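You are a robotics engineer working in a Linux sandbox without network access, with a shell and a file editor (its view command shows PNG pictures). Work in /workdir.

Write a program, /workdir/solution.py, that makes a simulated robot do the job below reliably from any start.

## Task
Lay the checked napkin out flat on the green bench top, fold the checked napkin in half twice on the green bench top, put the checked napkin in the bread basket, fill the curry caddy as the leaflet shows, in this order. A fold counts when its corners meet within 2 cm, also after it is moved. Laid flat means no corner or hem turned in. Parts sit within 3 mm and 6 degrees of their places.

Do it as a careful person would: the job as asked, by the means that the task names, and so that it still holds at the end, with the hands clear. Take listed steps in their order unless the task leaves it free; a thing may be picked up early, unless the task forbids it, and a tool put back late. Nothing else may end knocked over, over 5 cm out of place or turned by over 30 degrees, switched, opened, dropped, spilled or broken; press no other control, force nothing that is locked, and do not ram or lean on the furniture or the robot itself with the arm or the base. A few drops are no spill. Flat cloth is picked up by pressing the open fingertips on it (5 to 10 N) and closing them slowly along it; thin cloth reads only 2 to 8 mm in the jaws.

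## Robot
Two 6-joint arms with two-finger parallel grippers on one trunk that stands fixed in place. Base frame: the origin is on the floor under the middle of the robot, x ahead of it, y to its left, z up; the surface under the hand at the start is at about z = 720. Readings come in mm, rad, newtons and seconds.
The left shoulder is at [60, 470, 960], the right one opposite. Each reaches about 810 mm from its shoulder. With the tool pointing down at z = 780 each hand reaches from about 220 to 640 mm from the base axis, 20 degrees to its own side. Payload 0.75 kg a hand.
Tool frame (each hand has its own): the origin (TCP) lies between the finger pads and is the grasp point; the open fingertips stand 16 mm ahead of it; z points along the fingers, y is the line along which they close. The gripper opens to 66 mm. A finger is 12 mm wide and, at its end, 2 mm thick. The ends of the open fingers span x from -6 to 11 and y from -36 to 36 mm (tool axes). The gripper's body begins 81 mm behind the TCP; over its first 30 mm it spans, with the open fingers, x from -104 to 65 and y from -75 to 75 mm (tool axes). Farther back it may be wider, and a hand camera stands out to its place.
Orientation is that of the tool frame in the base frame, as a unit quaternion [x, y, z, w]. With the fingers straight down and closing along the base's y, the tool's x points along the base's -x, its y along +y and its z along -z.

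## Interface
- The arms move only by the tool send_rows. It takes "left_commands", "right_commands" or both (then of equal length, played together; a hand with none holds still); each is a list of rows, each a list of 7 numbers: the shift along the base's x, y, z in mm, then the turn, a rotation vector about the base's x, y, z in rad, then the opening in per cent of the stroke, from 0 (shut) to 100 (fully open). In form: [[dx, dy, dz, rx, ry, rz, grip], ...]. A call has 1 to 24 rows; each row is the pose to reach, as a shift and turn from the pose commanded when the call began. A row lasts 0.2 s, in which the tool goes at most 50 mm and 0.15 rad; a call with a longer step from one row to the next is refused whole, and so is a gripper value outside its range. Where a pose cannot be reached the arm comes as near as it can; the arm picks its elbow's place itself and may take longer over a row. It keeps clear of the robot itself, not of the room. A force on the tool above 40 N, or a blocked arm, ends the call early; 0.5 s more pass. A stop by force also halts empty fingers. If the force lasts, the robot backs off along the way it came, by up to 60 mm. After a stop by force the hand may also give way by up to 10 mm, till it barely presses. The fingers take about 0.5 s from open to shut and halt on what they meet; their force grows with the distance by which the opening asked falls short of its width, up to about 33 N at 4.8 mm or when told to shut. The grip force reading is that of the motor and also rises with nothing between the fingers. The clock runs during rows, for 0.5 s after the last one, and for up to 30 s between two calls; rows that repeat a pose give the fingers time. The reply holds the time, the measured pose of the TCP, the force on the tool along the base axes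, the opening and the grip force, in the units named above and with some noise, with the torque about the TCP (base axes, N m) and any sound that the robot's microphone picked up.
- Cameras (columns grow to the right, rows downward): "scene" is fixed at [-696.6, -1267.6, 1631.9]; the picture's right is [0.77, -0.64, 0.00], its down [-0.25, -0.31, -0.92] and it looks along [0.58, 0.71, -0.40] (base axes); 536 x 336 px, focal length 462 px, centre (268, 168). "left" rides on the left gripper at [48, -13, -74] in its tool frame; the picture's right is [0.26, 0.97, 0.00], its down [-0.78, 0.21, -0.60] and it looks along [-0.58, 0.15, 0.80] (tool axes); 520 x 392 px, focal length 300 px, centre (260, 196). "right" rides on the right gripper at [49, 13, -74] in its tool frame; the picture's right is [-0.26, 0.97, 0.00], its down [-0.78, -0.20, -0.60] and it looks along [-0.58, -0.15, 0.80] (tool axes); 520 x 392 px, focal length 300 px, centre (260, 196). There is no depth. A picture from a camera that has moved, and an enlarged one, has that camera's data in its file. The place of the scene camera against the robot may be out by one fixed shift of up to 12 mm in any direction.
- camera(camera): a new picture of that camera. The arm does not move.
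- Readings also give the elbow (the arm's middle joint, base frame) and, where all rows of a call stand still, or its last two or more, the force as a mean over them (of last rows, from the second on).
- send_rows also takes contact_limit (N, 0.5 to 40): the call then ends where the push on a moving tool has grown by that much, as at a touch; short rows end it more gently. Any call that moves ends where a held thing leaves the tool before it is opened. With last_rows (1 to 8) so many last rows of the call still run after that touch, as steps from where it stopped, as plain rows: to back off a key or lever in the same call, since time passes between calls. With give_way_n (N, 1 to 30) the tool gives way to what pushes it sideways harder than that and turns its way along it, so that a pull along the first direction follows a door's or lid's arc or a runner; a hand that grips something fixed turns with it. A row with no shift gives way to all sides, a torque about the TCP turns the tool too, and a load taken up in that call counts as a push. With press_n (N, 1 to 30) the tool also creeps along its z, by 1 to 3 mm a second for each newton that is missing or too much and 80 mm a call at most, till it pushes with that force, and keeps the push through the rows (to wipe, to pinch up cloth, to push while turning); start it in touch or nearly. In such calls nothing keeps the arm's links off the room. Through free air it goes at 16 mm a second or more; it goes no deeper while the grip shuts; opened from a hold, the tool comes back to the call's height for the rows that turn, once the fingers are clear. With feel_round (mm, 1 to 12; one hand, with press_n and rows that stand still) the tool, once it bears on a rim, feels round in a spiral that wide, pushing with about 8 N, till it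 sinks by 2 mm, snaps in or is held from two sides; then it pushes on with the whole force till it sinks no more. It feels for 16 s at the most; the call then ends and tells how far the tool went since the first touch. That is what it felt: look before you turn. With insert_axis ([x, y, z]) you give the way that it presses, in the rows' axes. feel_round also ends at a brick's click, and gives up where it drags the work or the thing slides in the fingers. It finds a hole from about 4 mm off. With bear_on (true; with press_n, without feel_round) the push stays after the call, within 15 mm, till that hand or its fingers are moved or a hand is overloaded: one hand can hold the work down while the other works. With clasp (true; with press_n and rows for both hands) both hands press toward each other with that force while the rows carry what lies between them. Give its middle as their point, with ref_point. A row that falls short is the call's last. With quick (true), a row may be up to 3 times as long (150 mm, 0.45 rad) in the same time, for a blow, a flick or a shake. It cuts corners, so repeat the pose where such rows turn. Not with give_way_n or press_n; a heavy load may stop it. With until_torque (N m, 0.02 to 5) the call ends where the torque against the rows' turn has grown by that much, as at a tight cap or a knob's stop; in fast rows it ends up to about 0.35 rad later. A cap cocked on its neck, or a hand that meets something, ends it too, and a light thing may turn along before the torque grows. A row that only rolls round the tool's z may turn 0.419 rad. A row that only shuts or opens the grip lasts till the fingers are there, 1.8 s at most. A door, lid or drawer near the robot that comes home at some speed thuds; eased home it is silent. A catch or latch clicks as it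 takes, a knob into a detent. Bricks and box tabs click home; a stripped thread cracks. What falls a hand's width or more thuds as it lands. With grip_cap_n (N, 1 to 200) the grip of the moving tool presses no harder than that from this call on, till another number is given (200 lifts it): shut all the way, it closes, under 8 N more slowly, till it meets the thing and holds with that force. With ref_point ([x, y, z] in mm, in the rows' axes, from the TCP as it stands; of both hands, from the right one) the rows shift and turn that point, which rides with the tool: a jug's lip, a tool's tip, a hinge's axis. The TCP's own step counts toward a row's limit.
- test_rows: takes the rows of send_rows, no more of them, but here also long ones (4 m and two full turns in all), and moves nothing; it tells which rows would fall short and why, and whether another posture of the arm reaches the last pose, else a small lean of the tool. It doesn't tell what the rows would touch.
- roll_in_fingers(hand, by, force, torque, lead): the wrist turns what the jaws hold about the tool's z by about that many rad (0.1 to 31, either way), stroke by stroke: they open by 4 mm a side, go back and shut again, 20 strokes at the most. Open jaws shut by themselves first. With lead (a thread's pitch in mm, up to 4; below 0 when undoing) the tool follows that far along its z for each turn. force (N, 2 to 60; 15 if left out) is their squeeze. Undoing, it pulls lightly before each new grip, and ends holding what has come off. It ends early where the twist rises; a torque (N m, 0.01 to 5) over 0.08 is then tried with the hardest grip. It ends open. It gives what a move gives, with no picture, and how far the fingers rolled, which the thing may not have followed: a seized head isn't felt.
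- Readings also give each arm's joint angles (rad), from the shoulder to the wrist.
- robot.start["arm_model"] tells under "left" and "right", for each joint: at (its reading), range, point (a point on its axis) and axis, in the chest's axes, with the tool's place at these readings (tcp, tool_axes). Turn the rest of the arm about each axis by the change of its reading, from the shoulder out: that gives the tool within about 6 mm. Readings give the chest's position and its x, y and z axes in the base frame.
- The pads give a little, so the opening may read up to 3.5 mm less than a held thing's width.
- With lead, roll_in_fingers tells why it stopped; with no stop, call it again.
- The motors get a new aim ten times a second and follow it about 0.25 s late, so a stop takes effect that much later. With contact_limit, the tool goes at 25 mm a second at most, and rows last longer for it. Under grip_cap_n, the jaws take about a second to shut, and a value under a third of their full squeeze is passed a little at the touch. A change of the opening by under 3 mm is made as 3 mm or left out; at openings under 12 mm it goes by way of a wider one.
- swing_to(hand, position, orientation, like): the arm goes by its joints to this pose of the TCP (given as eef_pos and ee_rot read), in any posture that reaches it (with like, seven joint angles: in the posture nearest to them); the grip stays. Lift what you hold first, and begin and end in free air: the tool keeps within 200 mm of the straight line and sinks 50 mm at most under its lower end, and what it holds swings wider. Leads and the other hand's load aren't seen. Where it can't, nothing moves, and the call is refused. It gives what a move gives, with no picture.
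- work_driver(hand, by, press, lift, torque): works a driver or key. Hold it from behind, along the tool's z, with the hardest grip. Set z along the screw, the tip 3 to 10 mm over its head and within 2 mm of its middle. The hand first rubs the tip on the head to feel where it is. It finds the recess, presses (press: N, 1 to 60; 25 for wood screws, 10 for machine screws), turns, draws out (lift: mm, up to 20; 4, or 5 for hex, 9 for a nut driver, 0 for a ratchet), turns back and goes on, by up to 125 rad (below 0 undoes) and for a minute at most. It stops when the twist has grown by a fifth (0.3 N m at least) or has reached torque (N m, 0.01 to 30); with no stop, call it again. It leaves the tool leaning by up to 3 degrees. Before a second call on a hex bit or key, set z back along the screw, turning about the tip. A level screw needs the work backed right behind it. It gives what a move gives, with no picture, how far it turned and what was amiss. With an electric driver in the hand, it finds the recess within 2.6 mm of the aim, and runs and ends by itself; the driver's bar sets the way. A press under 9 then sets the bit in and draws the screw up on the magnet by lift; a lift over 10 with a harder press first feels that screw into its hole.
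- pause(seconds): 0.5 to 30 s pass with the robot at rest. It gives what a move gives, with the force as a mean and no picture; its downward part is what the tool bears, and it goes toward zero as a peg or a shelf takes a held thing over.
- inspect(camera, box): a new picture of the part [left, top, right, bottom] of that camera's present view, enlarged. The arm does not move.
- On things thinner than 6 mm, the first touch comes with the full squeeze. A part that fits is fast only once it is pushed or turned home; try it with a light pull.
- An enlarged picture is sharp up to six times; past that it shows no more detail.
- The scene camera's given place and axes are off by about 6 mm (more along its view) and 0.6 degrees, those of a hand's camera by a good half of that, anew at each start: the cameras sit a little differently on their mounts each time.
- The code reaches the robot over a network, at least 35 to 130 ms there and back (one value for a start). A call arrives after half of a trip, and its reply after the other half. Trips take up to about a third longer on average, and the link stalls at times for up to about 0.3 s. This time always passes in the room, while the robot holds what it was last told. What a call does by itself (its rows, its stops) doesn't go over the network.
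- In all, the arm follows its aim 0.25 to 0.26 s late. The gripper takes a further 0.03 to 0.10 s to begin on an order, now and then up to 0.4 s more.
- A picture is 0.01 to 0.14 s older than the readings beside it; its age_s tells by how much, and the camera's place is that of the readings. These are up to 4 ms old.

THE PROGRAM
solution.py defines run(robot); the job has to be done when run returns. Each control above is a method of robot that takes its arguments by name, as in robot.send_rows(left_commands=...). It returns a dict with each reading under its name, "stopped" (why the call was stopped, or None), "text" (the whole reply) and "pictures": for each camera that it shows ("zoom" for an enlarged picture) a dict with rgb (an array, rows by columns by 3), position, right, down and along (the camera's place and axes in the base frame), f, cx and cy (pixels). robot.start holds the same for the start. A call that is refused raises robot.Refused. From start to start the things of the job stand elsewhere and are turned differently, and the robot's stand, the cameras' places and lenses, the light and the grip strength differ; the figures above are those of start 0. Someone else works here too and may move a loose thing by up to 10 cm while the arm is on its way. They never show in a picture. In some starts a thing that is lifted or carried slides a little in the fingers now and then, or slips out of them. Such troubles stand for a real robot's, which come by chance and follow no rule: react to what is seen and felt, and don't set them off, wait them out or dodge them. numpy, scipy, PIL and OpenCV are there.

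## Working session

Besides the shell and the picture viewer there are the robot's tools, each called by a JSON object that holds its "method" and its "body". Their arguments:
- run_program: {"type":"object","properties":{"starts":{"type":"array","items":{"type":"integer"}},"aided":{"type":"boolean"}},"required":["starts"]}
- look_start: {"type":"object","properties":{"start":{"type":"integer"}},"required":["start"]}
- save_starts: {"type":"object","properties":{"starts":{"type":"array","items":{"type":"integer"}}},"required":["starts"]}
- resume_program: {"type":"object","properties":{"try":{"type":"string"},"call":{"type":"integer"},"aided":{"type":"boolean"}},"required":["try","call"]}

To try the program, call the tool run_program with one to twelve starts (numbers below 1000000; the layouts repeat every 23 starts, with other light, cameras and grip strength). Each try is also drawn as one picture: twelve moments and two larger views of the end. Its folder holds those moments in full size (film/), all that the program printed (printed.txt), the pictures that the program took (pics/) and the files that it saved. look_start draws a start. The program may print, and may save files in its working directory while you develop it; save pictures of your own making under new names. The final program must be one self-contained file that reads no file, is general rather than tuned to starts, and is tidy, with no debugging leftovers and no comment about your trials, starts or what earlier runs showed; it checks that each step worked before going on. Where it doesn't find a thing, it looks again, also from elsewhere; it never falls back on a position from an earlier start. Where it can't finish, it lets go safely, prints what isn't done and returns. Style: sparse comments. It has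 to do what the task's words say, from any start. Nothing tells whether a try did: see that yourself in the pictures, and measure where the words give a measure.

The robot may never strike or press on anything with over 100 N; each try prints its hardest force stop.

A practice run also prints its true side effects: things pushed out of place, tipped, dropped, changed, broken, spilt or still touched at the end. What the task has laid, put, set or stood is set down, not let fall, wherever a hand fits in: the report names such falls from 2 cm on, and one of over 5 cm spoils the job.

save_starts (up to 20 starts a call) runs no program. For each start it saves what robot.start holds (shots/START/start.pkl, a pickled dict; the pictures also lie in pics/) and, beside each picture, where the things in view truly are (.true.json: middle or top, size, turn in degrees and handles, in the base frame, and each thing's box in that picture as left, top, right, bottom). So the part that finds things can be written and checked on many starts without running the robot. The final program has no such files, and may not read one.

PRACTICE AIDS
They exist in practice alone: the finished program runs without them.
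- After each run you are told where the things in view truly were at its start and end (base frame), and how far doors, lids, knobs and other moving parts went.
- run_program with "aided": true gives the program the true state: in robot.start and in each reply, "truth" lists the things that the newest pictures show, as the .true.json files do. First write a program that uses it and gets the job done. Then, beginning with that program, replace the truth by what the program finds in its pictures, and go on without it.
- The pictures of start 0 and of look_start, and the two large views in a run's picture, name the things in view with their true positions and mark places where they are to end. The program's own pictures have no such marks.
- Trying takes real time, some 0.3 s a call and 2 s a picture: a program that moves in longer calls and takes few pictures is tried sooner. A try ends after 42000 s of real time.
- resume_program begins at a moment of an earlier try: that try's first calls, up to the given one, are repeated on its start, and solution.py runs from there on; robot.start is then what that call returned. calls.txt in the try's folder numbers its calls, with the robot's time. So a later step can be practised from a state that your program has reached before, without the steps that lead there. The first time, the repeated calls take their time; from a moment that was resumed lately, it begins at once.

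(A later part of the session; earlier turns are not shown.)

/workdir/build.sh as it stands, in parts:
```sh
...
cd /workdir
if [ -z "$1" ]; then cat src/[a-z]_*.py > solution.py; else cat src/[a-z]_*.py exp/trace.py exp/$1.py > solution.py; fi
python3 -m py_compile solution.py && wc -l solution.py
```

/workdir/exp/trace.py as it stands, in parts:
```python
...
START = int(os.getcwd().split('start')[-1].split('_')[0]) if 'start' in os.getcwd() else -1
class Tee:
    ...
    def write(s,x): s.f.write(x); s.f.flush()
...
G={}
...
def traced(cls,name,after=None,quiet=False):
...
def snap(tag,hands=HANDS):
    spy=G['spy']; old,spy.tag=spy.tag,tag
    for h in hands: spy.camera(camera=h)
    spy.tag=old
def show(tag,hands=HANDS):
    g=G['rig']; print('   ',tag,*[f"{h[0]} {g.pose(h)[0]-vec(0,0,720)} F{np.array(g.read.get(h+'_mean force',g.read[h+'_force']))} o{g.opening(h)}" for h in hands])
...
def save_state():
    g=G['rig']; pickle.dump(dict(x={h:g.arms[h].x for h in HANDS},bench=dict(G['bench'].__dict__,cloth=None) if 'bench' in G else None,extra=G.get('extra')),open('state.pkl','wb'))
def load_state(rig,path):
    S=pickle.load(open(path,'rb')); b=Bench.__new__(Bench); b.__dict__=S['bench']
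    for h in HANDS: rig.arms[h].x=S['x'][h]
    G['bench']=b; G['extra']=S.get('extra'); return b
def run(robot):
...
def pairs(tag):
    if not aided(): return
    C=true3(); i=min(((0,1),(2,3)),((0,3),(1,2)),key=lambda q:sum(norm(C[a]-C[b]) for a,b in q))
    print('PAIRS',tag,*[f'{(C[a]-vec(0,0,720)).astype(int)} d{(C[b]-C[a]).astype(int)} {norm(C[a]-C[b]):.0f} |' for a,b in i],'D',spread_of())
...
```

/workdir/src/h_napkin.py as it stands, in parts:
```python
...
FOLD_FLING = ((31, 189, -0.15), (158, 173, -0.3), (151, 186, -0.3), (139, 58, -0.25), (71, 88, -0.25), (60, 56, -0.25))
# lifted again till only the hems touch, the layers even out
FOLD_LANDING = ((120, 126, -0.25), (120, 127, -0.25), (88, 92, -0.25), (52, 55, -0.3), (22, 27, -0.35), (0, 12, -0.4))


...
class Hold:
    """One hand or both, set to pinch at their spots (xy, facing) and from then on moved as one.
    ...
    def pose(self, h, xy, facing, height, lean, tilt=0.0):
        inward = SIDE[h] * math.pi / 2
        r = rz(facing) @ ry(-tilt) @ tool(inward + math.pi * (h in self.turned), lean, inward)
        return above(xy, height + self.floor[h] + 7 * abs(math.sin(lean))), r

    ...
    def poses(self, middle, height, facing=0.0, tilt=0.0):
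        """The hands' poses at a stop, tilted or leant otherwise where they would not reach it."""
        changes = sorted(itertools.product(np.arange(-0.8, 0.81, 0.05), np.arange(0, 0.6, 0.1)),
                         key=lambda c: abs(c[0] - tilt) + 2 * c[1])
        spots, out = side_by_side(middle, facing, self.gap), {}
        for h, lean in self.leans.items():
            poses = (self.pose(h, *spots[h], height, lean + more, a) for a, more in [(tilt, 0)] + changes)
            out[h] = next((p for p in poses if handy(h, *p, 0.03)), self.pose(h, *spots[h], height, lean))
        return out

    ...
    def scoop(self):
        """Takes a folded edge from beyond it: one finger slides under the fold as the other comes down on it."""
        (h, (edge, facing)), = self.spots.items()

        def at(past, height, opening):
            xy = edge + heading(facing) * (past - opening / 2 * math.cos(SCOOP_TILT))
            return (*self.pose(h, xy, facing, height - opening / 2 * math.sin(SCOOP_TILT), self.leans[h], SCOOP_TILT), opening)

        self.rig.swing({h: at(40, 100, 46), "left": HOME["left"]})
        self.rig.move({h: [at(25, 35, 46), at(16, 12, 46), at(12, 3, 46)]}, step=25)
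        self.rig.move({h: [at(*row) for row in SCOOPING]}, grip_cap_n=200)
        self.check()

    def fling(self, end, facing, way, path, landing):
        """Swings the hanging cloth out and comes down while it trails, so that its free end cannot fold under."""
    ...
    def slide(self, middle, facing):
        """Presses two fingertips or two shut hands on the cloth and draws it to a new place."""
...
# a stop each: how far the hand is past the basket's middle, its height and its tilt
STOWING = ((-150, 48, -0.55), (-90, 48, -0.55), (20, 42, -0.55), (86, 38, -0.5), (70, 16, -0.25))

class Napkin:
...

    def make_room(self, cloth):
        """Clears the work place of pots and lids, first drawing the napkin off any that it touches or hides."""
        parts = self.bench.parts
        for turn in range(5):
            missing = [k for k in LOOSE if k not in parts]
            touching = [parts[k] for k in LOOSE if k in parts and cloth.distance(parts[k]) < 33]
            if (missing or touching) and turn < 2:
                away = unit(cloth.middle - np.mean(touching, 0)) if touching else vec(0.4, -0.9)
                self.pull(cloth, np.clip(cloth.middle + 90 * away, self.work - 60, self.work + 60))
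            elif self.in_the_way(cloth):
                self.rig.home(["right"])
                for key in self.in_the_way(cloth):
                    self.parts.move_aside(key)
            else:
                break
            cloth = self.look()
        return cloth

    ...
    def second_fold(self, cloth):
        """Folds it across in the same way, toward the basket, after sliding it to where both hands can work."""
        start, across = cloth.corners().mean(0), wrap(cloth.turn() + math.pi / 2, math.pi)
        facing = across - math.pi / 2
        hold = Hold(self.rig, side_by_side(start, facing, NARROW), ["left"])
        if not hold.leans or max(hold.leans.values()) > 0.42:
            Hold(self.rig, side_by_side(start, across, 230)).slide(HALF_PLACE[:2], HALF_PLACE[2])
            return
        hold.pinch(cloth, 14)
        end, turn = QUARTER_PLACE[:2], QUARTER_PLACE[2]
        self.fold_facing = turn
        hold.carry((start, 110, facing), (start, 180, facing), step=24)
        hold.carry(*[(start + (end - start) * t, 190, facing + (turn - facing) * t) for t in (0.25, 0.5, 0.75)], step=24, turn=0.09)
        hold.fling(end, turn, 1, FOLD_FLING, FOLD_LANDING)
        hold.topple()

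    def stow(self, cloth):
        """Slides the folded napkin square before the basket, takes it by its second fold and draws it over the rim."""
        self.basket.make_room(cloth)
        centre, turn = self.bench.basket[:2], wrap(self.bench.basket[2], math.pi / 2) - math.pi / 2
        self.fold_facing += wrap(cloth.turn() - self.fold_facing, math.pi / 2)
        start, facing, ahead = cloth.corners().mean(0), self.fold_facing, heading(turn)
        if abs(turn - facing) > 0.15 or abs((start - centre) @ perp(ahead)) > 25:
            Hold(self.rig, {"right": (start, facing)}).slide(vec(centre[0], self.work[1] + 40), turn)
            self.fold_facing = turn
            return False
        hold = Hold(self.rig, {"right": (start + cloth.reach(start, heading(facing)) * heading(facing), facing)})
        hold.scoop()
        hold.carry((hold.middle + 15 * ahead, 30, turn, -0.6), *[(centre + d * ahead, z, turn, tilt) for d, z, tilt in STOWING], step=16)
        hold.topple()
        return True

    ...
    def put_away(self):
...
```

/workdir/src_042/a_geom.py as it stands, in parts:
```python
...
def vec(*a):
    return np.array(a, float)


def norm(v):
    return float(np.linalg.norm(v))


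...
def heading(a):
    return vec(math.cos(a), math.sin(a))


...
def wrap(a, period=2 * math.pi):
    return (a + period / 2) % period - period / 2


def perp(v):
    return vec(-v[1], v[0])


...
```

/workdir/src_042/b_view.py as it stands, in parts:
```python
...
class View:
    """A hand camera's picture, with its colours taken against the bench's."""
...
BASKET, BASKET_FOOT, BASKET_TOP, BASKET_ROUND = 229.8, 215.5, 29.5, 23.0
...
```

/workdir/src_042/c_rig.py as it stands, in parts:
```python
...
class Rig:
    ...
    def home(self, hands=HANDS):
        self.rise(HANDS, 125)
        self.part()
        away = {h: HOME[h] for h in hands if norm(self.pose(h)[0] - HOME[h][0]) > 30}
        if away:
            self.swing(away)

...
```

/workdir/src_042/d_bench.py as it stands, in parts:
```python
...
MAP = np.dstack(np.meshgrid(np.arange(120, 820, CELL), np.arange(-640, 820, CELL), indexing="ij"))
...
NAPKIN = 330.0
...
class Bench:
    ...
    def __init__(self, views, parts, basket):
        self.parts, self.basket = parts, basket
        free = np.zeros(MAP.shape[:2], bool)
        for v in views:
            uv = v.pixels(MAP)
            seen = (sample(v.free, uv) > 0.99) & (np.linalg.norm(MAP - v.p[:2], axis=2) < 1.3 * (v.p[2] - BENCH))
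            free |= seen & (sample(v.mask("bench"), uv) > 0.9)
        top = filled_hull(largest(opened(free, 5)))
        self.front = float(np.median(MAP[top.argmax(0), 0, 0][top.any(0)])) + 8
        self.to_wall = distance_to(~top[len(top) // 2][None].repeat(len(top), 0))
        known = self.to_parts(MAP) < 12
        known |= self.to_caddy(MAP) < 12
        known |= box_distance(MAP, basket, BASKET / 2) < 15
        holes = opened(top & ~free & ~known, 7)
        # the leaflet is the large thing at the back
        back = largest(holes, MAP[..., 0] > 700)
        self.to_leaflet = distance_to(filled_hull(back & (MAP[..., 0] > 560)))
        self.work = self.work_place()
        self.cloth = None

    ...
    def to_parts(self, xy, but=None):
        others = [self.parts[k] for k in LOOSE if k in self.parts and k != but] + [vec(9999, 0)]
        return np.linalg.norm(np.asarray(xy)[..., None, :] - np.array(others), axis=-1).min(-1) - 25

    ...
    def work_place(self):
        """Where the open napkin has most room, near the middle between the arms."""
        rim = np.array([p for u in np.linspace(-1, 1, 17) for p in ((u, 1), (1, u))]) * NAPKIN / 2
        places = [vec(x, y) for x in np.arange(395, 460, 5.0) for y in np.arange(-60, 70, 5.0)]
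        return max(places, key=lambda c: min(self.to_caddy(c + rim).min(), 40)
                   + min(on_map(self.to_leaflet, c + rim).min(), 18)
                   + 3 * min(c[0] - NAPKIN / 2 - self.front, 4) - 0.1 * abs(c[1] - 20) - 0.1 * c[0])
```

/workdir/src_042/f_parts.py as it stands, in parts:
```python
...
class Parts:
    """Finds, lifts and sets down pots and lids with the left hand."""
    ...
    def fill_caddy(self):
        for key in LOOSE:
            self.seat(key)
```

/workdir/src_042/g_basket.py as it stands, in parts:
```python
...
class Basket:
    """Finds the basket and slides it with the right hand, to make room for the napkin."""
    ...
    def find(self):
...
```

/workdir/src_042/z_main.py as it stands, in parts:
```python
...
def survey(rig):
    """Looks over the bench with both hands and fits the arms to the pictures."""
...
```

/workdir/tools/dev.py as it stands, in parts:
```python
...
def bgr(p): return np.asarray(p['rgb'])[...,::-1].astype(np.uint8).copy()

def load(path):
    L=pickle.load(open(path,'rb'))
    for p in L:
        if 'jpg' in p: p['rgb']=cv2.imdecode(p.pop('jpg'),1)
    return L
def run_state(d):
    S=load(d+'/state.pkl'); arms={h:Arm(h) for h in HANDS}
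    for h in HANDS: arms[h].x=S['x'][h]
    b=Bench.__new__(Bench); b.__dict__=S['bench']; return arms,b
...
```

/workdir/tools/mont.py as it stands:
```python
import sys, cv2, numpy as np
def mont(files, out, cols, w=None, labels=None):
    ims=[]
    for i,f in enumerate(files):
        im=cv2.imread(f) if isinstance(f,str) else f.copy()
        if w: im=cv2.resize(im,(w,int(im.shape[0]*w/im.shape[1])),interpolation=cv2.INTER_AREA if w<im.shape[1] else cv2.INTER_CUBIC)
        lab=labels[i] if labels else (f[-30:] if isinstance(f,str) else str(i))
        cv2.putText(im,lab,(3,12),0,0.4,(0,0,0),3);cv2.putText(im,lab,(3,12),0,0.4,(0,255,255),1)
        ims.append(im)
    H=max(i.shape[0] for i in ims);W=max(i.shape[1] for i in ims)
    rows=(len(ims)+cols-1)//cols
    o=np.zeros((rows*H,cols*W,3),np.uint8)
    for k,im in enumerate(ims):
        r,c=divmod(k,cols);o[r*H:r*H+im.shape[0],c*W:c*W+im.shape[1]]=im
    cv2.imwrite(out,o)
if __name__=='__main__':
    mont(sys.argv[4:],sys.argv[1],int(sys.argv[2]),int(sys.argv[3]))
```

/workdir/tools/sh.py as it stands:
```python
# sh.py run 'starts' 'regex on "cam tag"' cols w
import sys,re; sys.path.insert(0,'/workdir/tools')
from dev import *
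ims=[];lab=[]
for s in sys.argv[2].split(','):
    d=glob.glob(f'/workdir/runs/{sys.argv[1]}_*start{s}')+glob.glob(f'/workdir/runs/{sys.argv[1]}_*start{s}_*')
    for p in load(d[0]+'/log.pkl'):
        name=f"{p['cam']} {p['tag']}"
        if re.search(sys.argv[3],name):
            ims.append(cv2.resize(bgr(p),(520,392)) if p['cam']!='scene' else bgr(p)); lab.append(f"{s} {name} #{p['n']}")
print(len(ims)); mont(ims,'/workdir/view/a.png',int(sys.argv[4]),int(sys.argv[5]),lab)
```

View /workdir/view/a.png

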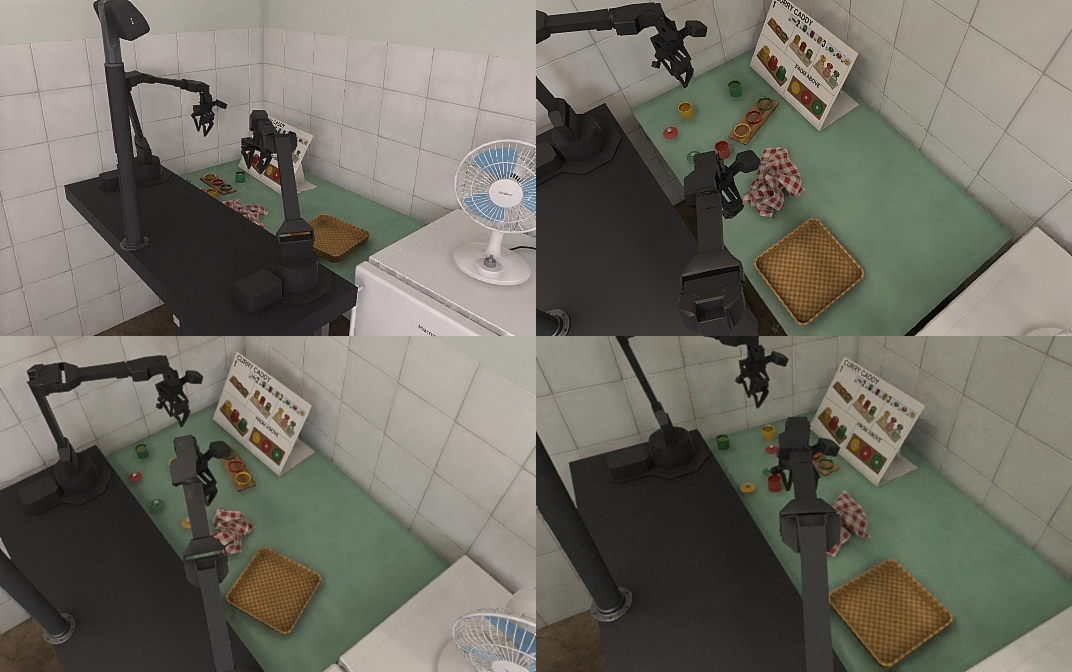

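```bash
cd /workdir; cat > /tmp/w.py <<'E'
import sys; sys.path.insert(0,'/workdir/tools')
from dev import *
d='/workdir/runs/034_start18'
arms,b=run_state(d); L=load(d+'/log.pkl')
st=pickle.load(open('/workdir/shots/18/start.pkl','rb'))['pictures']['scene']
P=[p for p in L if p['cam']=='right' and p['f']<310][:12]
ims=[]
def draw(im,proj):
    for (y,z,c) in ((-412,0,(0,255,0)),(-432,100,(255,0,0)),(-432,130,(0,0,255)),(-432,160,(0,255,255))):
        uv=proj(np.c_[np.linspace(250,800,30),np.full(30,y)],z)
        for u in uv:
            if np.isfinite(u).all() and abs(u).max()<2000: cv2.circle(im,tuple(int(k) for k in u),1,c,-1)
    return im
for p in P:
    v=View(arms['right'],p)
    if v.p[1]<-200: ims.append(draw(bgr(p),v.pixels))
def pr(xy,z):
    X=np.c_[xy,np.full(len(xy),720+z)]-st['position']; zz=X@st['along']; return np.c_[st['cx']+st['f']*(X@st['right'])/zz,st['cy']+st['f']*(X@st['down'])/zz]
ims=ims[:5]+[cv2.resize(draw(bgr(st),pr),(520,392))]
mont(ims,'/workdir/view/a.png',3,520,['']*len(ims))
E
python3 /tmp/w.py
```

```text
(no output)
```

View /workdir/view/a.png

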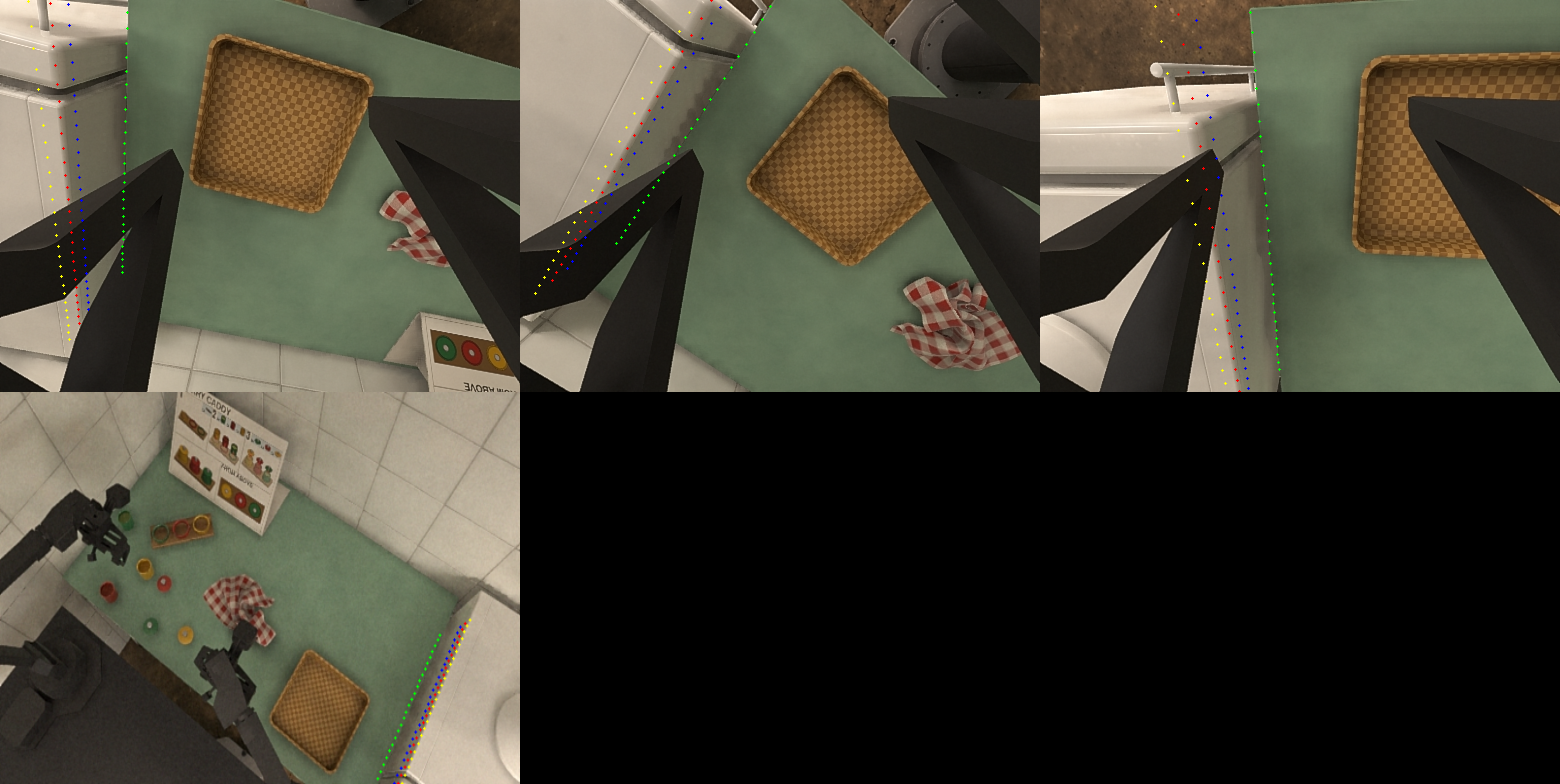

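```bash
cd /workdir
python3 - <<'E'
p='src/d_bench.py'; s=open(p).read()
s=s.replace('''        known = self.to_parts(MAP) < 12
''','''        self.right_end = float(MAP[0, (self.to_wall[0] > 0).argmax(), 1])
        known = self.to_parts(MAP) < 12
''')
s=s.replace('''+ 3 * min(c[0] - NAPKIN / 2 - self.front, 4) - 0.1 * abs(c[1] - 20) - 0.1 * c[0])''','''+ 3 * min(c[0] - NAPKIN / 2 - self.front, 4) - 0.1 * abs(c[1] - max(20, self.right_end + 450)) - 0.1 * c[0])''')
open(p,'w').write(s)
p='src/g_basket.py'; s=open(p).read()
a=s.index('    def make_room')
s=s[:a]+'''    def stand(self, cloth, least, most):
        """Stands the basket square, right of the work place, with its middle between these two y."""
        x, y, yaw = self.find()
        goal = vec(np.clip(x, 385, 430), np.clip(y, least, max(least, most)), yaw - wrap(yaw, math.pi / 2))
        if norm(goal[:2] - (x, y)) > 20 or abs(goal[2] - yaw) > 0.16:
            self.slide(goal, cloth)

    def make_room(self, cloth):
        self.stand(cloth, self.bench.right_end + BASKET / 2 + 10, self.bench.work[1] - NAPKIN / 2 - 50 - BASKET / 2)
'''
open(p,'w').write(s)
p='src/h_napkin.py'; s=open(p).read()
s=s.replace('''        self.basket.make_room(cloth)
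        centre, turn''','''        self.basket.stand(cloth, self.bench.right_end + 185, -265)
        centre, turn''')
s=s.replace('''        if abs(turn - facing) > 0.15 or abs((start - centre) @ perp(ahead)) > 25:
            Hold(self.rig, {"right": (start, facing)}).slide(vec(centre[0], self.work[1] + 40), turn)
''','''        before = centre - ahead * max(345, 50 - centre[1])
        if abs(turn - facing) > 0.15 or norm(start - before) > 22:
            self.slide_folded(start, before, turn - facing)
''')
s=s.replace('''    def stow(self''','''    def slide_folded(self, start, goal, turn):
        Hold(self.rig, {"left": (start, -turn / 2)}).slide(goal, turn / 2)

    def stow(self''')
s=s.replace("(20, 42, -0.55), (86, 38, -0.5), (70, 16, -0.25))","(20, 42, -0.5), (86, 38, -0.25), (70, 16, -0.2))")
s=s.replace('''        (h, (edge, facing)), = self.spots.items()

''','''        (h, (edge, facing)), = self.spots.items()
        self.leans = {h: 0.0}

''')
open(p,'w').write(s)
p='exp/trace.py'; s=open(p).read()
s=s.replace("    G['bench']=b; G['extra']","    b.right_end=float(MAP[0,(b.to_wall[0]>0).argmax(),1])\n    G['bench']=b; G['extra']")
open(p,'w').write(s)
E
./build.sh t17; HALF=1 python3 tools/mock.py 8 2>&1 | tail; grep -v "PAIRS\|NAP" /tmp/mock_start8/log.txt | cut -c1-200 | tail -42
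```

```text
1961 solution.py
mock time 111.10000000000005
    touch l [415.8  77.3   5.1] F[0 0 0] o60.0 r [323.    8.9   0.6] F[0 0 0] o60.0
     M [0, 0, 0] [0, 0, 0]
     spots {left:([439.6  78.9] -1.12) right:([340.5  31. ] -1.12)} leans {left:0.35 right:0.30} floor {left:0.69 right:-3.52}
    up l [424.3  68.   63.8] F[0 0 0] o2.0 r [330.8  23.9  61.5] F[0 0 0] o2.0
    z90 l [441.6  81.3  93.1] F[0 0 0] o2.0 r [343.2  29.2  88.7] F[0 0 0] o2.0
    z140 l [434.4  74.3 143.3] F[0 0 0] o2.0 r [334.4  33.9 138.6] F[0 0 0] o2.0
    z190 l [442.3  82.7 186.4] F[0 0 0] o2.0 r [346.   27.4 188.6] F[0 0 0] o2.0
    turned l [451.3  80.2 197.7] F[0 0 0] o2.0 r [388.5 -11.2 186.1] F[0 0 0] o2.0
    landed l [449.8  79.3  20. ] F[0 0 0] o2.0 r [389.4  -8.9  13.1] F[0 0 0] o2.0
    rehung l [364.6 137.4 191.7] F[0 0 0] o2.0 r [302.9  49.2 195.8] F[0 0 0] o2.0
    stretched l [375.2 140.7 190.4] F[0 0 0] o2.0 r [307.9  40.  185.7] F[0 0 0] o2.0
    landed l [452.2  82.8  20. ] F[0 0 0] o2.0 r [387.2 -12.1  13.1] F[0 0 0] o2.0
STEP 1 39
 look #39-43 t=37 () -> Cloth(0.25)
     seen [[254, 46], [392, -46], [485, 92], [347, 185]] box [166.7 166.7] lengths [166.2 166.2 166.7 166.7] bite 3.6 D [165, 165, 165, 165, 233, 233]
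  find #43-45 t=39 () -> [ 388.7 -247.7    0. ]
    touch l [366.1  73.8   2.9] F[0 0 0] o60.0
     M [0, 0, 0]
  slide #45-52 t=50 ([381.6  97.3] -0.48) -> None
     leans {left:-0.00}
    slid l [383.4  94.8 115.9] F[0 0 0] o60.0
 stow #43-52 t=50 (Cloth(0.25)) -> False
STEP 2 52
 look #52-56 t=54 () -> Cloth(0.25)
     seen [[297, 179], [300, 12], [466, 15], [464, 182]] box [167. 167.] lengths [166.7 166.8 167.  167. ] bite 5.2 D [164, 164, 165, 165, 233, 233]
  find #56-58 t=56 () -> [ 389.4 -244.     0. ]
   find #64-67 t=65 () -> [ 389.3 -243.5    0. ]
   find #73-76 t=74 () -> [ 389.2 -243.4    0. ]
   find #82-85 t=84 () -> [ 389.3 -243.3    0. ]
   find #91-94 t=93 () -> [ 389.2 -243.3    0. ]
  slide #58-94 t=93 ([ 389.4 -265.    -0. ] Cloth(0.25)) -> EXC
MOCK ignores the basket could not be slid to its place
  scoop #94-97 t=99 () -> None
    scooped r [388.3  28.3  10. ] F[0 0 0] o2.0
    lifted r [381.3  -1.8  29.2] F[0 0 0] o2.0
    rim r [ 388.2 -173.9   48.3] F[0 0 0] o2.0
    far r [ 389.4 -352.3   37.1] F[0 0 0] o2.0
    down r [ 389.2 -330.8   12.9] F[0 0 0] o2.0
 stow #56-110 t=109 (Cloth(0.25)) -> True
  find #110-112 t=111 () -> [ 389.4 -244.8    0. ]
 is_stowed #110-113 t=111 () -> True
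END t=111 real 3
```

{"method": "resume_program", "body": {"try": "041_start8", "call": 168, "aided": true}}

```text
start 8: the program ran to its end; ended at 324 s after 80 calls; force stops 0; side effects: none; picture: runs/043_start8/film.png
truly, at the start (base frame, mm): checked napkin middle [462.0, 57.0, 739.0], its own corners [[354.0, 78.0, 721.0], [396.0, -33.0, 725.0], [544.0, -14.0, 721.0], [531.0, 199.0, 721.0]], 28% lying open; green bench top top [590.0, 63.0, 720.0], turned -90.0 degrees; roti basket top [385.0, -232.0, 724.0], turned -89.0 degrees; curry caddy middle [571.0, 323.0, 732.0], turned 23.0 degrees; yellow dhal pot middle [394.0, 492.0, 741.0], turned 61.0 degrees; red curry pot middle [409.0, 266.0, 741.0], turned -93.0 degrees; red pot lid middle [306.0, 451.0, 732.0], turned 118.0 degrees; green chutney pot middle [590.0, 476.0, 741.0], turned -163.0 degrees; green pot lid middle [320.0, 309.0, 732.0], turned 76.0 degrees; bread basket middle [385.0, -232.0, 737.0], turned -89.0 degrees
truly, at the end (base frame, mm): checked napkin middle [381.0, -314.0, 727.0], its own corners [[298.0, -242.0, 725.0], [306.0, -233.0, 726.0], [299.0, -233.0, 726.0], [299.0, -239.0, 728.0]], 26% lying open; green bench top top [590.0, 63.0, 720.0], turned -90.0 degrees; roti basket top [385.0, -306.0, 724.0], turned -91.0 degrees; curry caddy middle [571.0, 323.0, 732.0], turned 23.0 degrees; yellow dhal pot middle [394.0, 492.0, 741.0], turned 61.0 degrees; yellow pot lid middle [477.0, 385.0, 732.0], turned -75.0 degrees; red curry pot middle [404.0, 343.0, 741.0], turned -83.0 degrees; red pot lid middle [306.0, 451.0, 732.0], turned 118.0 degrees; green chutney pot middle [590.0, 476.0, 741.0], turned -163.0 degrees; green pot lid middle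 [320.0, 309.0, 732.0], turned 76.0 degrees; bread basket middle [385.0, -306.0, 737.0], turned -91.0 degrees
```

```bash
cd /workdir; cat runs/043_start8/log.txt | cut -c1-230
```

```text
STEP 0 0
 look #0-5 t=228 () -> Cloth(0.52)
NAP look #5 [[378, -137, 3], [386, -137, 1], [251, 169, 1], [249, 171, 2]] 0.51 top 15.0 sides [8, 334, 3, 333] diag 331 337
     seen [[249, 174], [384, -142], [542, -79], [407, 238]] box [171.4 347.3] lengths [170.5 170.7 343.  344.6] bite 7.0 D [3, 8, 331, 333, 334, 337]
  weave_shift #8-8 t=233 (_ [446.2  69.5] -1.17) -> [-0.1 -0.4]
  weave_shift #9-9 t=233 (_ [345.   26.5] -1.17) -> [-2.7 -1.4]
    touch l [443.5  68.4   3.7] F[ 1.9 -1.1  9.8] o59.6 r [343.3  25.5   5.6] F[ 1.6  4.3 12.2] o59.8
     M [0.11, 0.01, 0.02] [0.06, -0.02, 0.01]
     spots {left:([446.2  69.5] -1.17) right:([345.   26.5] -1.17)} leans {left:0.25 right:0.40} floor {left:-0.08 right:0.88}
    up l [439.5  70.8  29. ] F[ 0.8 -0.8 -3. ] o2.5 r [343.5  21.6  34.5] F[ 1.5  2.8 -2.5] o2.7
NAP up #16 [[373, -106, 1], [381, -101, 1], [263, 146, 1], [266, 149, 2]] 0.41 top 52.0 sides [9, 273, 4, 276] diag 274 275
    z90 l [447.1  67.8  91.2] F[-0.3 -0.3 -2.9] o2.5 r [346.4  28.3  92.1] F[-0.5  1.  -2.4] o2.7
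PAIRS z90 [355 -68   1] d[8 4 0] 9 | [292 116   1] d[3 3 0] 4 | D [4, 8, 193, 194, 195, 196]
NAP z90 #18 [[355, -68, 1], [363, -64, 1], [292, 116, 1], [295, 119, 1]] 0.3 top 114.0 sides [8, 193, 4, 196] diag 194 195
    z140 l [448.2  69.1 140.9] F[ 0.5 -1.9 -1.8] o2.5 r [346.1  27.  143.4] F[ 1.   1.3 -2.6] o2.7
PAIRS z140 [339 -17   1] d[15  3  0] 15 | [322  68   1] d[-7  0  0] 7 | D [7, 15, 86, 88, 88, 90]
NAP z140 #20 [[339, -17, 1], [354, -14, 1], [322, 68, 1], [315, 68, 1]] 0.14 top 165.0 sides [15, 88, 7, 88] diag 86 90
    z190 l [446.6  65.8 194.8] F[ 2.9 -3.7 -1.1] o2.5 r [344.9  26.9 193. ] F[ 0.   0.1 -2.1] o2.7
PAIRS z190 [334  22  43] d[-5 18 -2] 19 | [348  29  33] d[-10  -2   0] 10 | D [10, 11, 17, 18, 18, 23]
NAP z190 #22 [[334, 22, 43], [348, 29, 33], [338, 27, 33], [329, 40, 41]] 0.07 top 217.0 sides [18, 10, 17, 18] diag 11 23
    turned l [451.4  79.3 193. ] F[ 7.1 -6.1  0. ] o2.4 r [388.2  -6.7 197.5] F[ 2.4  3.3 -1.4] o2.7
PAIRS turned [372 -16  47] d[-14  13   0] 19 | [381  -4  37] d[-5 -8  0] 9 | D [9, 11, 18, 19, 22, 25]
NAP turned #24 [[372, -16, 47], [381, -4, 37], [376, -12, 37], [358, -3, 47]] 0.08 top 216.0 sides [18, 9, 22, 19] diag 11 25
    landed l [450.1  80.4  13.7] F[ 5.5 -5.   2.9] o2.9 r [384.5 -10.   14. ] F[-3.  -1.9  3.8] o2.7
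NAP landed #29 [[264, 69, 1], [264, 90, 1], [255, 83, 1], [256, 75, 2]] 0.23 top 34.0 sides [21, 11, 8, 10] diag 16 17
PAIRS landed [264  69   1] d[-8  6  1] 10 | [264  90   1] d[-9 -7  0] 11 | D [8, 10, 11, 16, 17, 21]
    rehung l [373.5 135.5 191.8] F[ 4.7 -2.9 -0.6] o2.4 r [309.   45.1 182.8] F[ 0.7  1.5 -3.6] o2.7
PAIRS rehung [302  39  32] d[-11  17   0] 20 | [307  56  24] d[-6  0  0] 6 | D [6, 12, 17, 18, 19, 20]
NAP rehung #31 [[302, 39, 32], [307, 56, 24], [301, 56, 24], [291, 56, 32]] 0.06 top 213.0 sides [19, 6, 12, 20] diag 18 17
    stretched l [369.4 139.1 192.2] F[ 2.8 -3.9 -0.8] o2.4 r [306.1  45.6 196.7] F[ 4.1  7.3 -1. ] o2.7
PAIRS stretched [297  30  45] d[-14  15   1] 21 | [302  45  35] d[-6  0  0] 6 | D [6, 17, 18, 18, 20, 21]
NAP stretched #33 [[297, 30, 45], [302, 45, 35], [296, 45, 35], [283, 45, 46]] 0.07 top 213.0 sides [18, 6, 17, 20] diag 18 21
    landed l [451.7  80.6  12.3] F[ 4.2 -6.2  5.3] o2.7 r [383.  -12.8  17.7] F[-1.4 -0.5  2.3] o2.7
NAP landed #38 [[266, 67, 1], [263, 88, 1], [257, 82, 1], [257, 73, 3]] 0.24 top 32.0 sides [21, 8, 9, 11] diag 17 16
PAIRS landed [266  67   1] d[-9  6  2] 11 | [263  88   1] d[-6 -6  0] 8 | D [8, 9, 11, 16, 17, 21]
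NAP toppled #42 [[268, 67, 2], [264, 88, 1], [258, 81, 1], [258, 73, 3]] 0.26 top 28.0 sides [21, 9, 8, 11] diag 17 16
PAIRS toppled [268  67   2] d[-10   6   1] 12 | [264  88   1] d[-6 -7  0] 9 | D [8, 9, 11, 16, 17, 21]
STEP 1 42
 look #42-46 t=280 () -> Cloth(0.26)
NAP look #46 [[268, 67, 2], [264, 88, 1], [258, 81, 1], [258, 73, 3]] 0.26 top 28.0 sides [21, 9, 8, 11] diag 17 16
     seen [[256, 76], [385, -41], [500, 87], [374, 206]] box [174.5 175.8] lengths [172.3 173.7 174.5 175. ] bite 11.1 D [8, 9, 11, 16, 17, 21]
  find #46-48 t=283 () -> [ 391.  -306.2   -0. ]
    touch l [380.1  81.1   4. ] F[ 1.  -1.3  9.7] o60.1
     M [0.1, -0.32, -0.06]
  slide #48-55 t=295 ([396.5  50. ] -0.43) -> None
     leans {left:-0.00}
    slid l [395.8  56.3  89.3] F[ 0.2  0.7 -2. ] o60.1
 stow #46-55 t=295 (Cloth(0.26)) -> False
STEP 2 55
 look #55-59 t=300 () -> Cloth(0.26)
NAP look #59 [[306, 118, 2], [318, 135, 1], [310, 135, 1], [305, 129, 3]] 0.26 top 27.0 sides [20, 8, 8, 11] diag 17 14
     seen [[307, 137], [314, -37], [486, -31], [480, 144]] box [173.3 175.2] lengths [172.5 173.3 174.4 174.9] bite 11.6 D [8, 8, 11, 14, 17, 20]
  find #59-61 t=302 () -> [ 391.3 -306.1   -0. ]
  scoop #61-64 t=309 () -> None
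    scooped r [401.5  -9.9  10.2] F[2.1 3.  1.6] o2.1
PAIRS scooped [305 126   2] d[-2 10  1] 10 | [317 143   1] d[-9  0  0] 9 | D [8, 9, 10, 15, 17, 20]
NAP scooped #66 [[305, 126, 2], [317, 143, 1], [308, 143, 1], [303, 136, 3]] 0.26 top 27.0 sides [20, 9, 8, 10] diag 17 15
PAIRS lifted [307  87   2] d[-1  7  1] 7 | [319 103   2] d[-9  0 -1] 9 | D [7, 9, 10, 15, 16, 20]
    lifted r [397.7 -53.8  19.5] F[ 3.1  2.5 -3.2] o2.1
PAIRS rim [301 -87   2] d[-1  7  1] 7 | [313 -71   2] d[-9  0  0] 9 | D [7, 9, 9, 15, 16, 20]
    rim r [ 394.2 -213.2   54.8] F[ 3.   2.1 -2.4] o2.1
PAIRS far [ 299 -254    5] d[0 0 3] 3 | [ 306 -246    6] d[-7  0  1] 7 | D [3, 7, 8, 8, 10, 10]
    far r [ 388.6 -391.6   41.5] F[ 2.   0.7 -2.8] o2.1
PAIRS down [ 298 -242    5] d[1 3 3] 4 | [ 306 -232    6] d[-7 -1  0] 7 | D [4, 6, 7, 9, 10, 12]
    down r [ 390.8 -376.3   18. ] F[-2.5 -1.1  3. ] o2.1
NAP toppled #77 [[298, -242, 5], [306, -233, 6], [299, -233, 6], [299, -239, 8]] 0.26 top 25.0 sides [12, 7, 6, 4] diag 9 9
PAIRS toppled [ 298 -242    5] d[1 3 3] 4 | [ 306 -233    6] d[-7  0  0] 7 | D [4, 6, 7, 9, 9, 12]
 stow #59-77 t=321 (Cloth(0.26)) -> True
  find #77-79 t=323 () -> [ 391.1 -305.9   -0. ]
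 is_stowed #77-80 t=323 () -> True
NAP end #80 [[298, -242, 5], [306, -233, 6], [299, -233, 6], [299, -239, 8]] 0.26 top 25.0 sides [12, 7, 6, 4] diag 9 9
PAIRS end [ 298 -242    5] d[1 3 3] 4 | [ 306 -233    6] d[-7  0  0] 7 | D [4, 6, 7, 9, 9, 12]
END t=323 real 1026
```

```bash
cd /workdir; ls -la --time-style=full-iso runs/043_start8 | cut -c30-; ls -la --time-style=full-iso solution.py | cut -c30-; ls --time-style=full-iso -l runs/043_start8/pics | sed -n '2p;$p' | cut -c30-; grep -n "" runs/043_start8/calls.txt | sed -n '166,171p;208,232p' | cut -c1-150
```

```text
 4096 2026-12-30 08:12:44.410854125 +0000 .
 4096 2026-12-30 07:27:56.566974833 +0000 ..
 4992 1970-01-01 00:00:00.000000000 +0000 calls.txt
 4096 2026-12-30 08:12:44.398854125 +0000 film
67793 1970-01-01 00:00:00.000000000 +0000 film.png
23881 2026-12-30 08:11:46.186856739 +0000 log.pkl
 6230 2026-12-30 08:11:46.190295930 +0000 log.txt
 4096 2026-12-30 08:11:46.039668389 +0000 pics
    0 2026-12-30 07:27:57.122729401 +0000 printed.txt
94430 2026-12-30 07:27:56.573314226 +0000 solution.py
23302 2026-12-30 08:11:46.182856740 +0000 state.pkl
 2498 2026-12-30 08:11:46.190295930 +0000 times.pkl
0 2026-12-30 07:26:48.382977895 +0000 solution.py
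97 1970-01-01 00:00:00.000000000 +0000 201_left.json
71 1970-01-01 00:00:00.000000000 +0000 283_right.png
166:166 219.3 s send_rows
167:167 222.0 s send_rows
168:168 223.4 s send_rows
169:169 224.5 s send_rows
170:170 227.3 s send_rows
171:171 228.3 s send_rows
208:208 276.9 s send_rows
209:209 277.1 s camera
210:210 277.2 s inspect
211:211 278.4 s send_rows
212:212 280.2 s send_rows
213:213 280.4 s camera
214:214 280.8 s inspect
215:215 282.8 s send_rows
216:216 283.0 s camera
217:217 285.6 s send_rows
218:218 286.8 s send_rows
219:219 288.1 s send_rows
220:220 289.3 s send_rows
221:221 291.2 s send_rows
222:222 293.8 s send_rows
223:223 295.3 s send_rows
224:224 297.9 s send_rows
225:225 299.6 s send_rows
226:226 299.7 s camera
227:227 300.1 s inspect
228:228 302.3 s send_rows
229:229 302.4 s camera
230:230 305.2 s send_rows
231:231 306.8 s send_rows
232:232 309.3 s send_rows
```

```bash
cd /workdir; python3 tools/sh.py 043 8 'right (z190|turned|landed|stretched|scooped|lifted|rim|far|down|stow.find|is_stowed)|scene scooped' 4 400
```

```text
15
```

View /workdir/view/a.png

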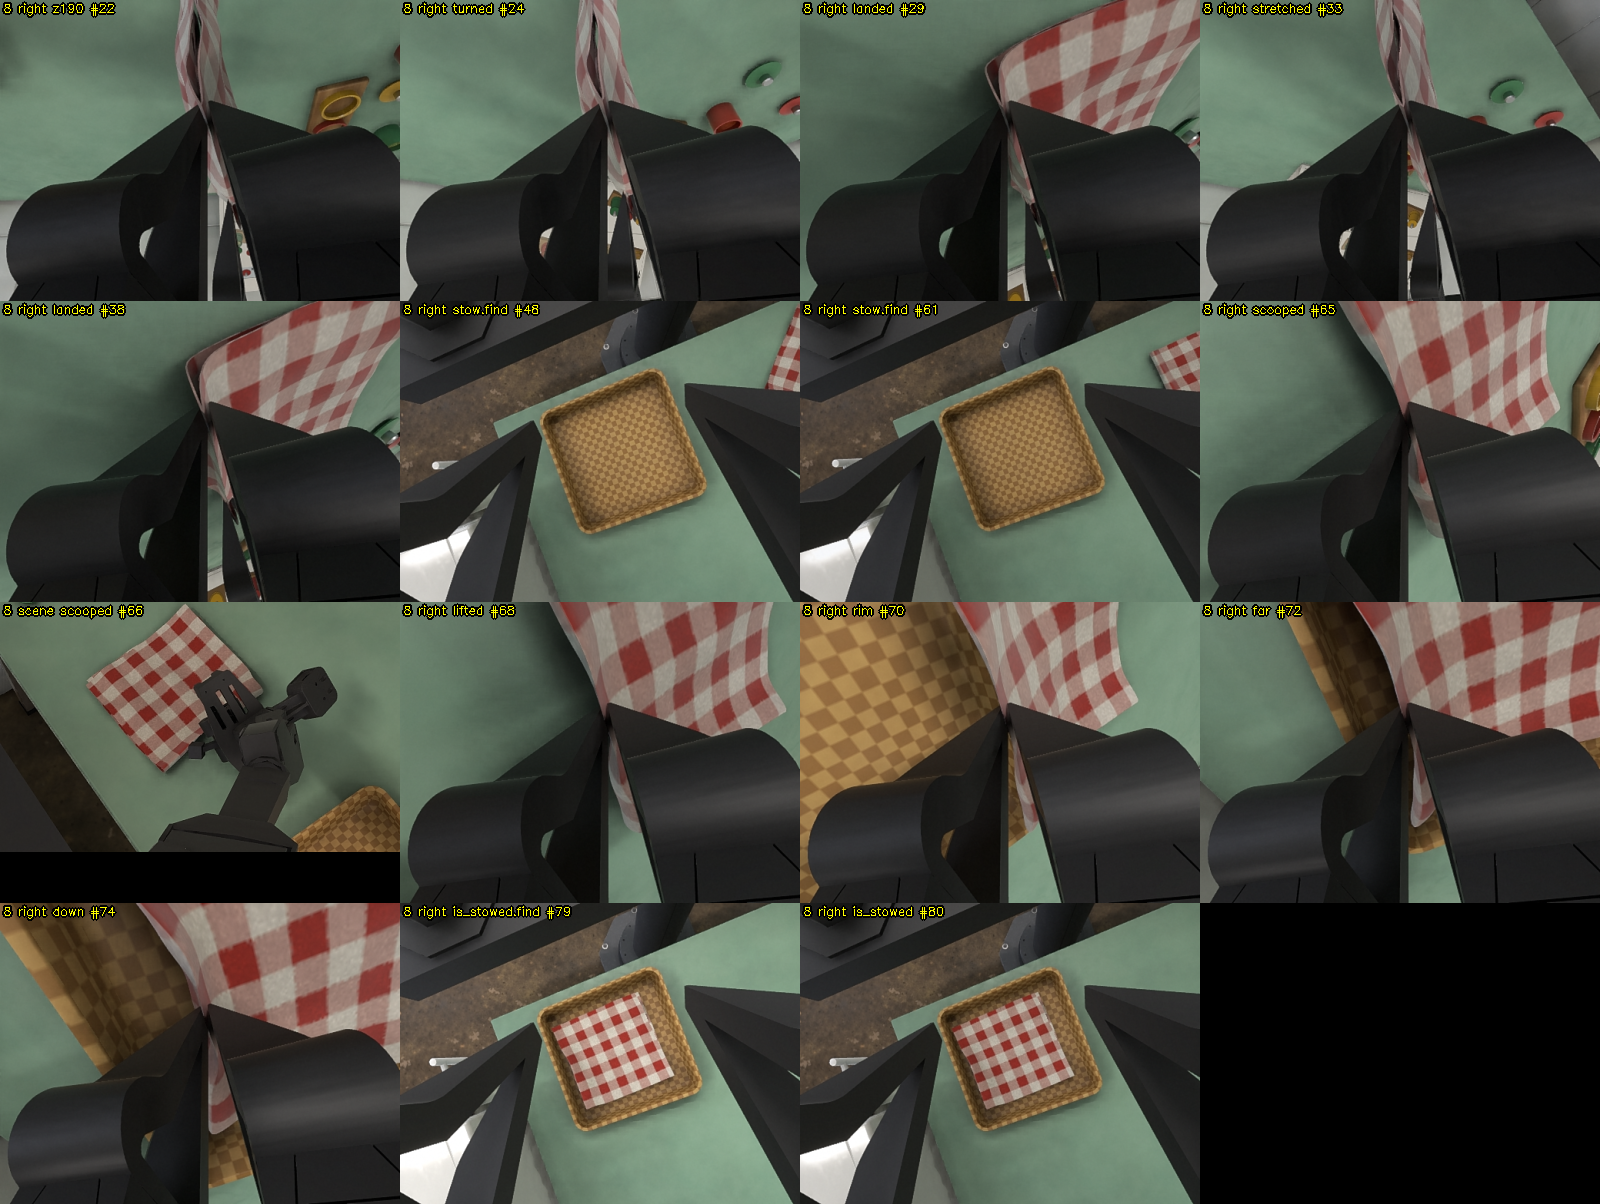

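```bash
cd /workdir; python3 - <<'E'
p='src/h_napkin.py'; s=open(p).read()
s=s.replace('''# lifted again till only the hems touch, the layers even out
FOLD_LANDING = ((120, 126, -0.25), (120, 127, -0.25), (88, 92, -0.25), (52, 55, -0.3), (22, 27, -0.35), (0, 12, -0.4))
''','''FOLD_LANDING = ((45, 44, -0.3), (20, 26, -0.35), (0, 12, -0.4))
# lifted again till only the hems touch, with the fingers in line with the cloth, the layers even out
EVEN_LANDING = ((125, 130, -0.6), (125, 134, -0.9), (88, 94, -0.9), (52, 58, -0.85), (22, 32, -0.7), (0, 14, -0.55))
''')
s=s.replace("hold.fling(end, turn, 1, FOLD_FLING, FOLD_LANDING)","hold.fling(end, turn, 1, FOLD_FLING, EVEN_LANDING)")
s=s.replace("np.arange(-0.8, 0.81, 0.05)","np.arange(-0.9, 0.81, 0.05)")
open(p,'w').write(s)
E
cat > exp/t18.py <<'E'
_carry=Hold.carry
def tilts(s): print('     tilts',*['%.2f'%math.asin(G['rig'].pose(h)[1][:2,2]@heading(s.facing)) for h in s.hands])
def carry(s,*stops,**k):
    if len(stops)==len(EVEN_LANDING) and k.get('step')==19:
        snap('flung',['right']); pairs('flung'); _carry(s,*stops[:2],**k); tilts(s); stops=stops[2:]
    if len(stops)==len(STOWING)+1 and k.get('step')==16 and START%2:
        m,f=s.middle,s.facing; a=heading(f)
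        _carry(s,(m-40*a,70,f,-.9),(m-110*a,130,f,-1.),step=20); snap('peeled',['right']); pairs('peeled')
        _carry(s,(m-75*a,90,f,-1.),(m-40*a,52,f,-.9),(m-5*a,28,f,-.7),step=20); snap('relaid',['right']); pairs('relaid')
    _carry(s,*stops,**k)
Hold.carry=carry
traced(Hold,'scoop',lambda s,a,r:(show('scooped',s.hands),snap('scooped',s.hands),pairs('scooped')))
def body(rig):
    G['bench']=bench=survey(rig); spy=G['spy']; print('survey t=%.0f'%spy.t,len(bench.parts),bench.front,bench.work,bench.basket); save_state()
    parts=Parts(rig,bench); nap=Napkin(rig,bench,parts,Basket(rig,bench))
    G['limit']=600
    nap.put_away(); print('STOWED t=%.0f'%spy.t); pairs('end')
    rig.home(['right']); parts.fill_caddy(); rig.home(); print('DONE')
E
./build.sh t18; for s in 8 0; do python3 tools/mock.py $s 2>&1 | tail -4; grep  "tilts\|STOWED\|DONE\|Error\|_fold\|stow\|unfold\| lay" /tmp/mock_start$s/log.txt | cut -c1-160 | tail -22; done
```

```text
1942 solution.py
EXCEPTION
mock time 600.200000000001
  lay #267-275 t=263 (_ -1.00) -> None
 first_fold #279-303 t=289 (Cloth(1.00)) -> None
 second_fold #307-314 t=304 (Cloth(0.50)) -> None
     tilts -0.79 -0.85
 second_fold #319-342 t=333 (Cloth(0.49)) -> None
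 stow #346-355 t=348 (Cloth(0.25)) -> False
 stow #359-370 t=369 (Cloth(0.25)) -> True
 is_stowed #370-373 t=371 () -> True
STOWED t=371
    rig.home(['right']); parts.fill_caddy(); rig.home(); print('DONE')
MOCK near limit left [456.7  62.1 736. ] [0.7 1.2 0.6 0.4 1.4 1.1] ['next_step', 'w', 'second_fold', 'w', 'pinch']
MOCK near limit left [456.7  62.1 736. ] [0.7 1.2 0.6 0.4 1.4 1.1] ['next_step', 'w', 'second_fold', 'w', 'pinch']
EXCEPTION
mock time 600.0000000000001
  lay #115-123 t=126 (_ -1.00) -> None
 first_fold #127-151 t=152 (Cloth(1.00)) -> None
 second_fold #155-162 t=167 (Cloth(0.50)) -> None
     tilts -0.79 -0.85
 second_fold #167-190 t=196 (Cloth(0.50)) -> None
 stow #194-239 t=250 (Cloth(0.25)) -> False
 stow #243-254 t=271 (Cloth(0.25)) -> True
 is_stowed #254-257 t=273 () -> True
STOWED t=273
    rig.home(['right']); parts.fill_caddy(); rig.home(); print('DONE')
```

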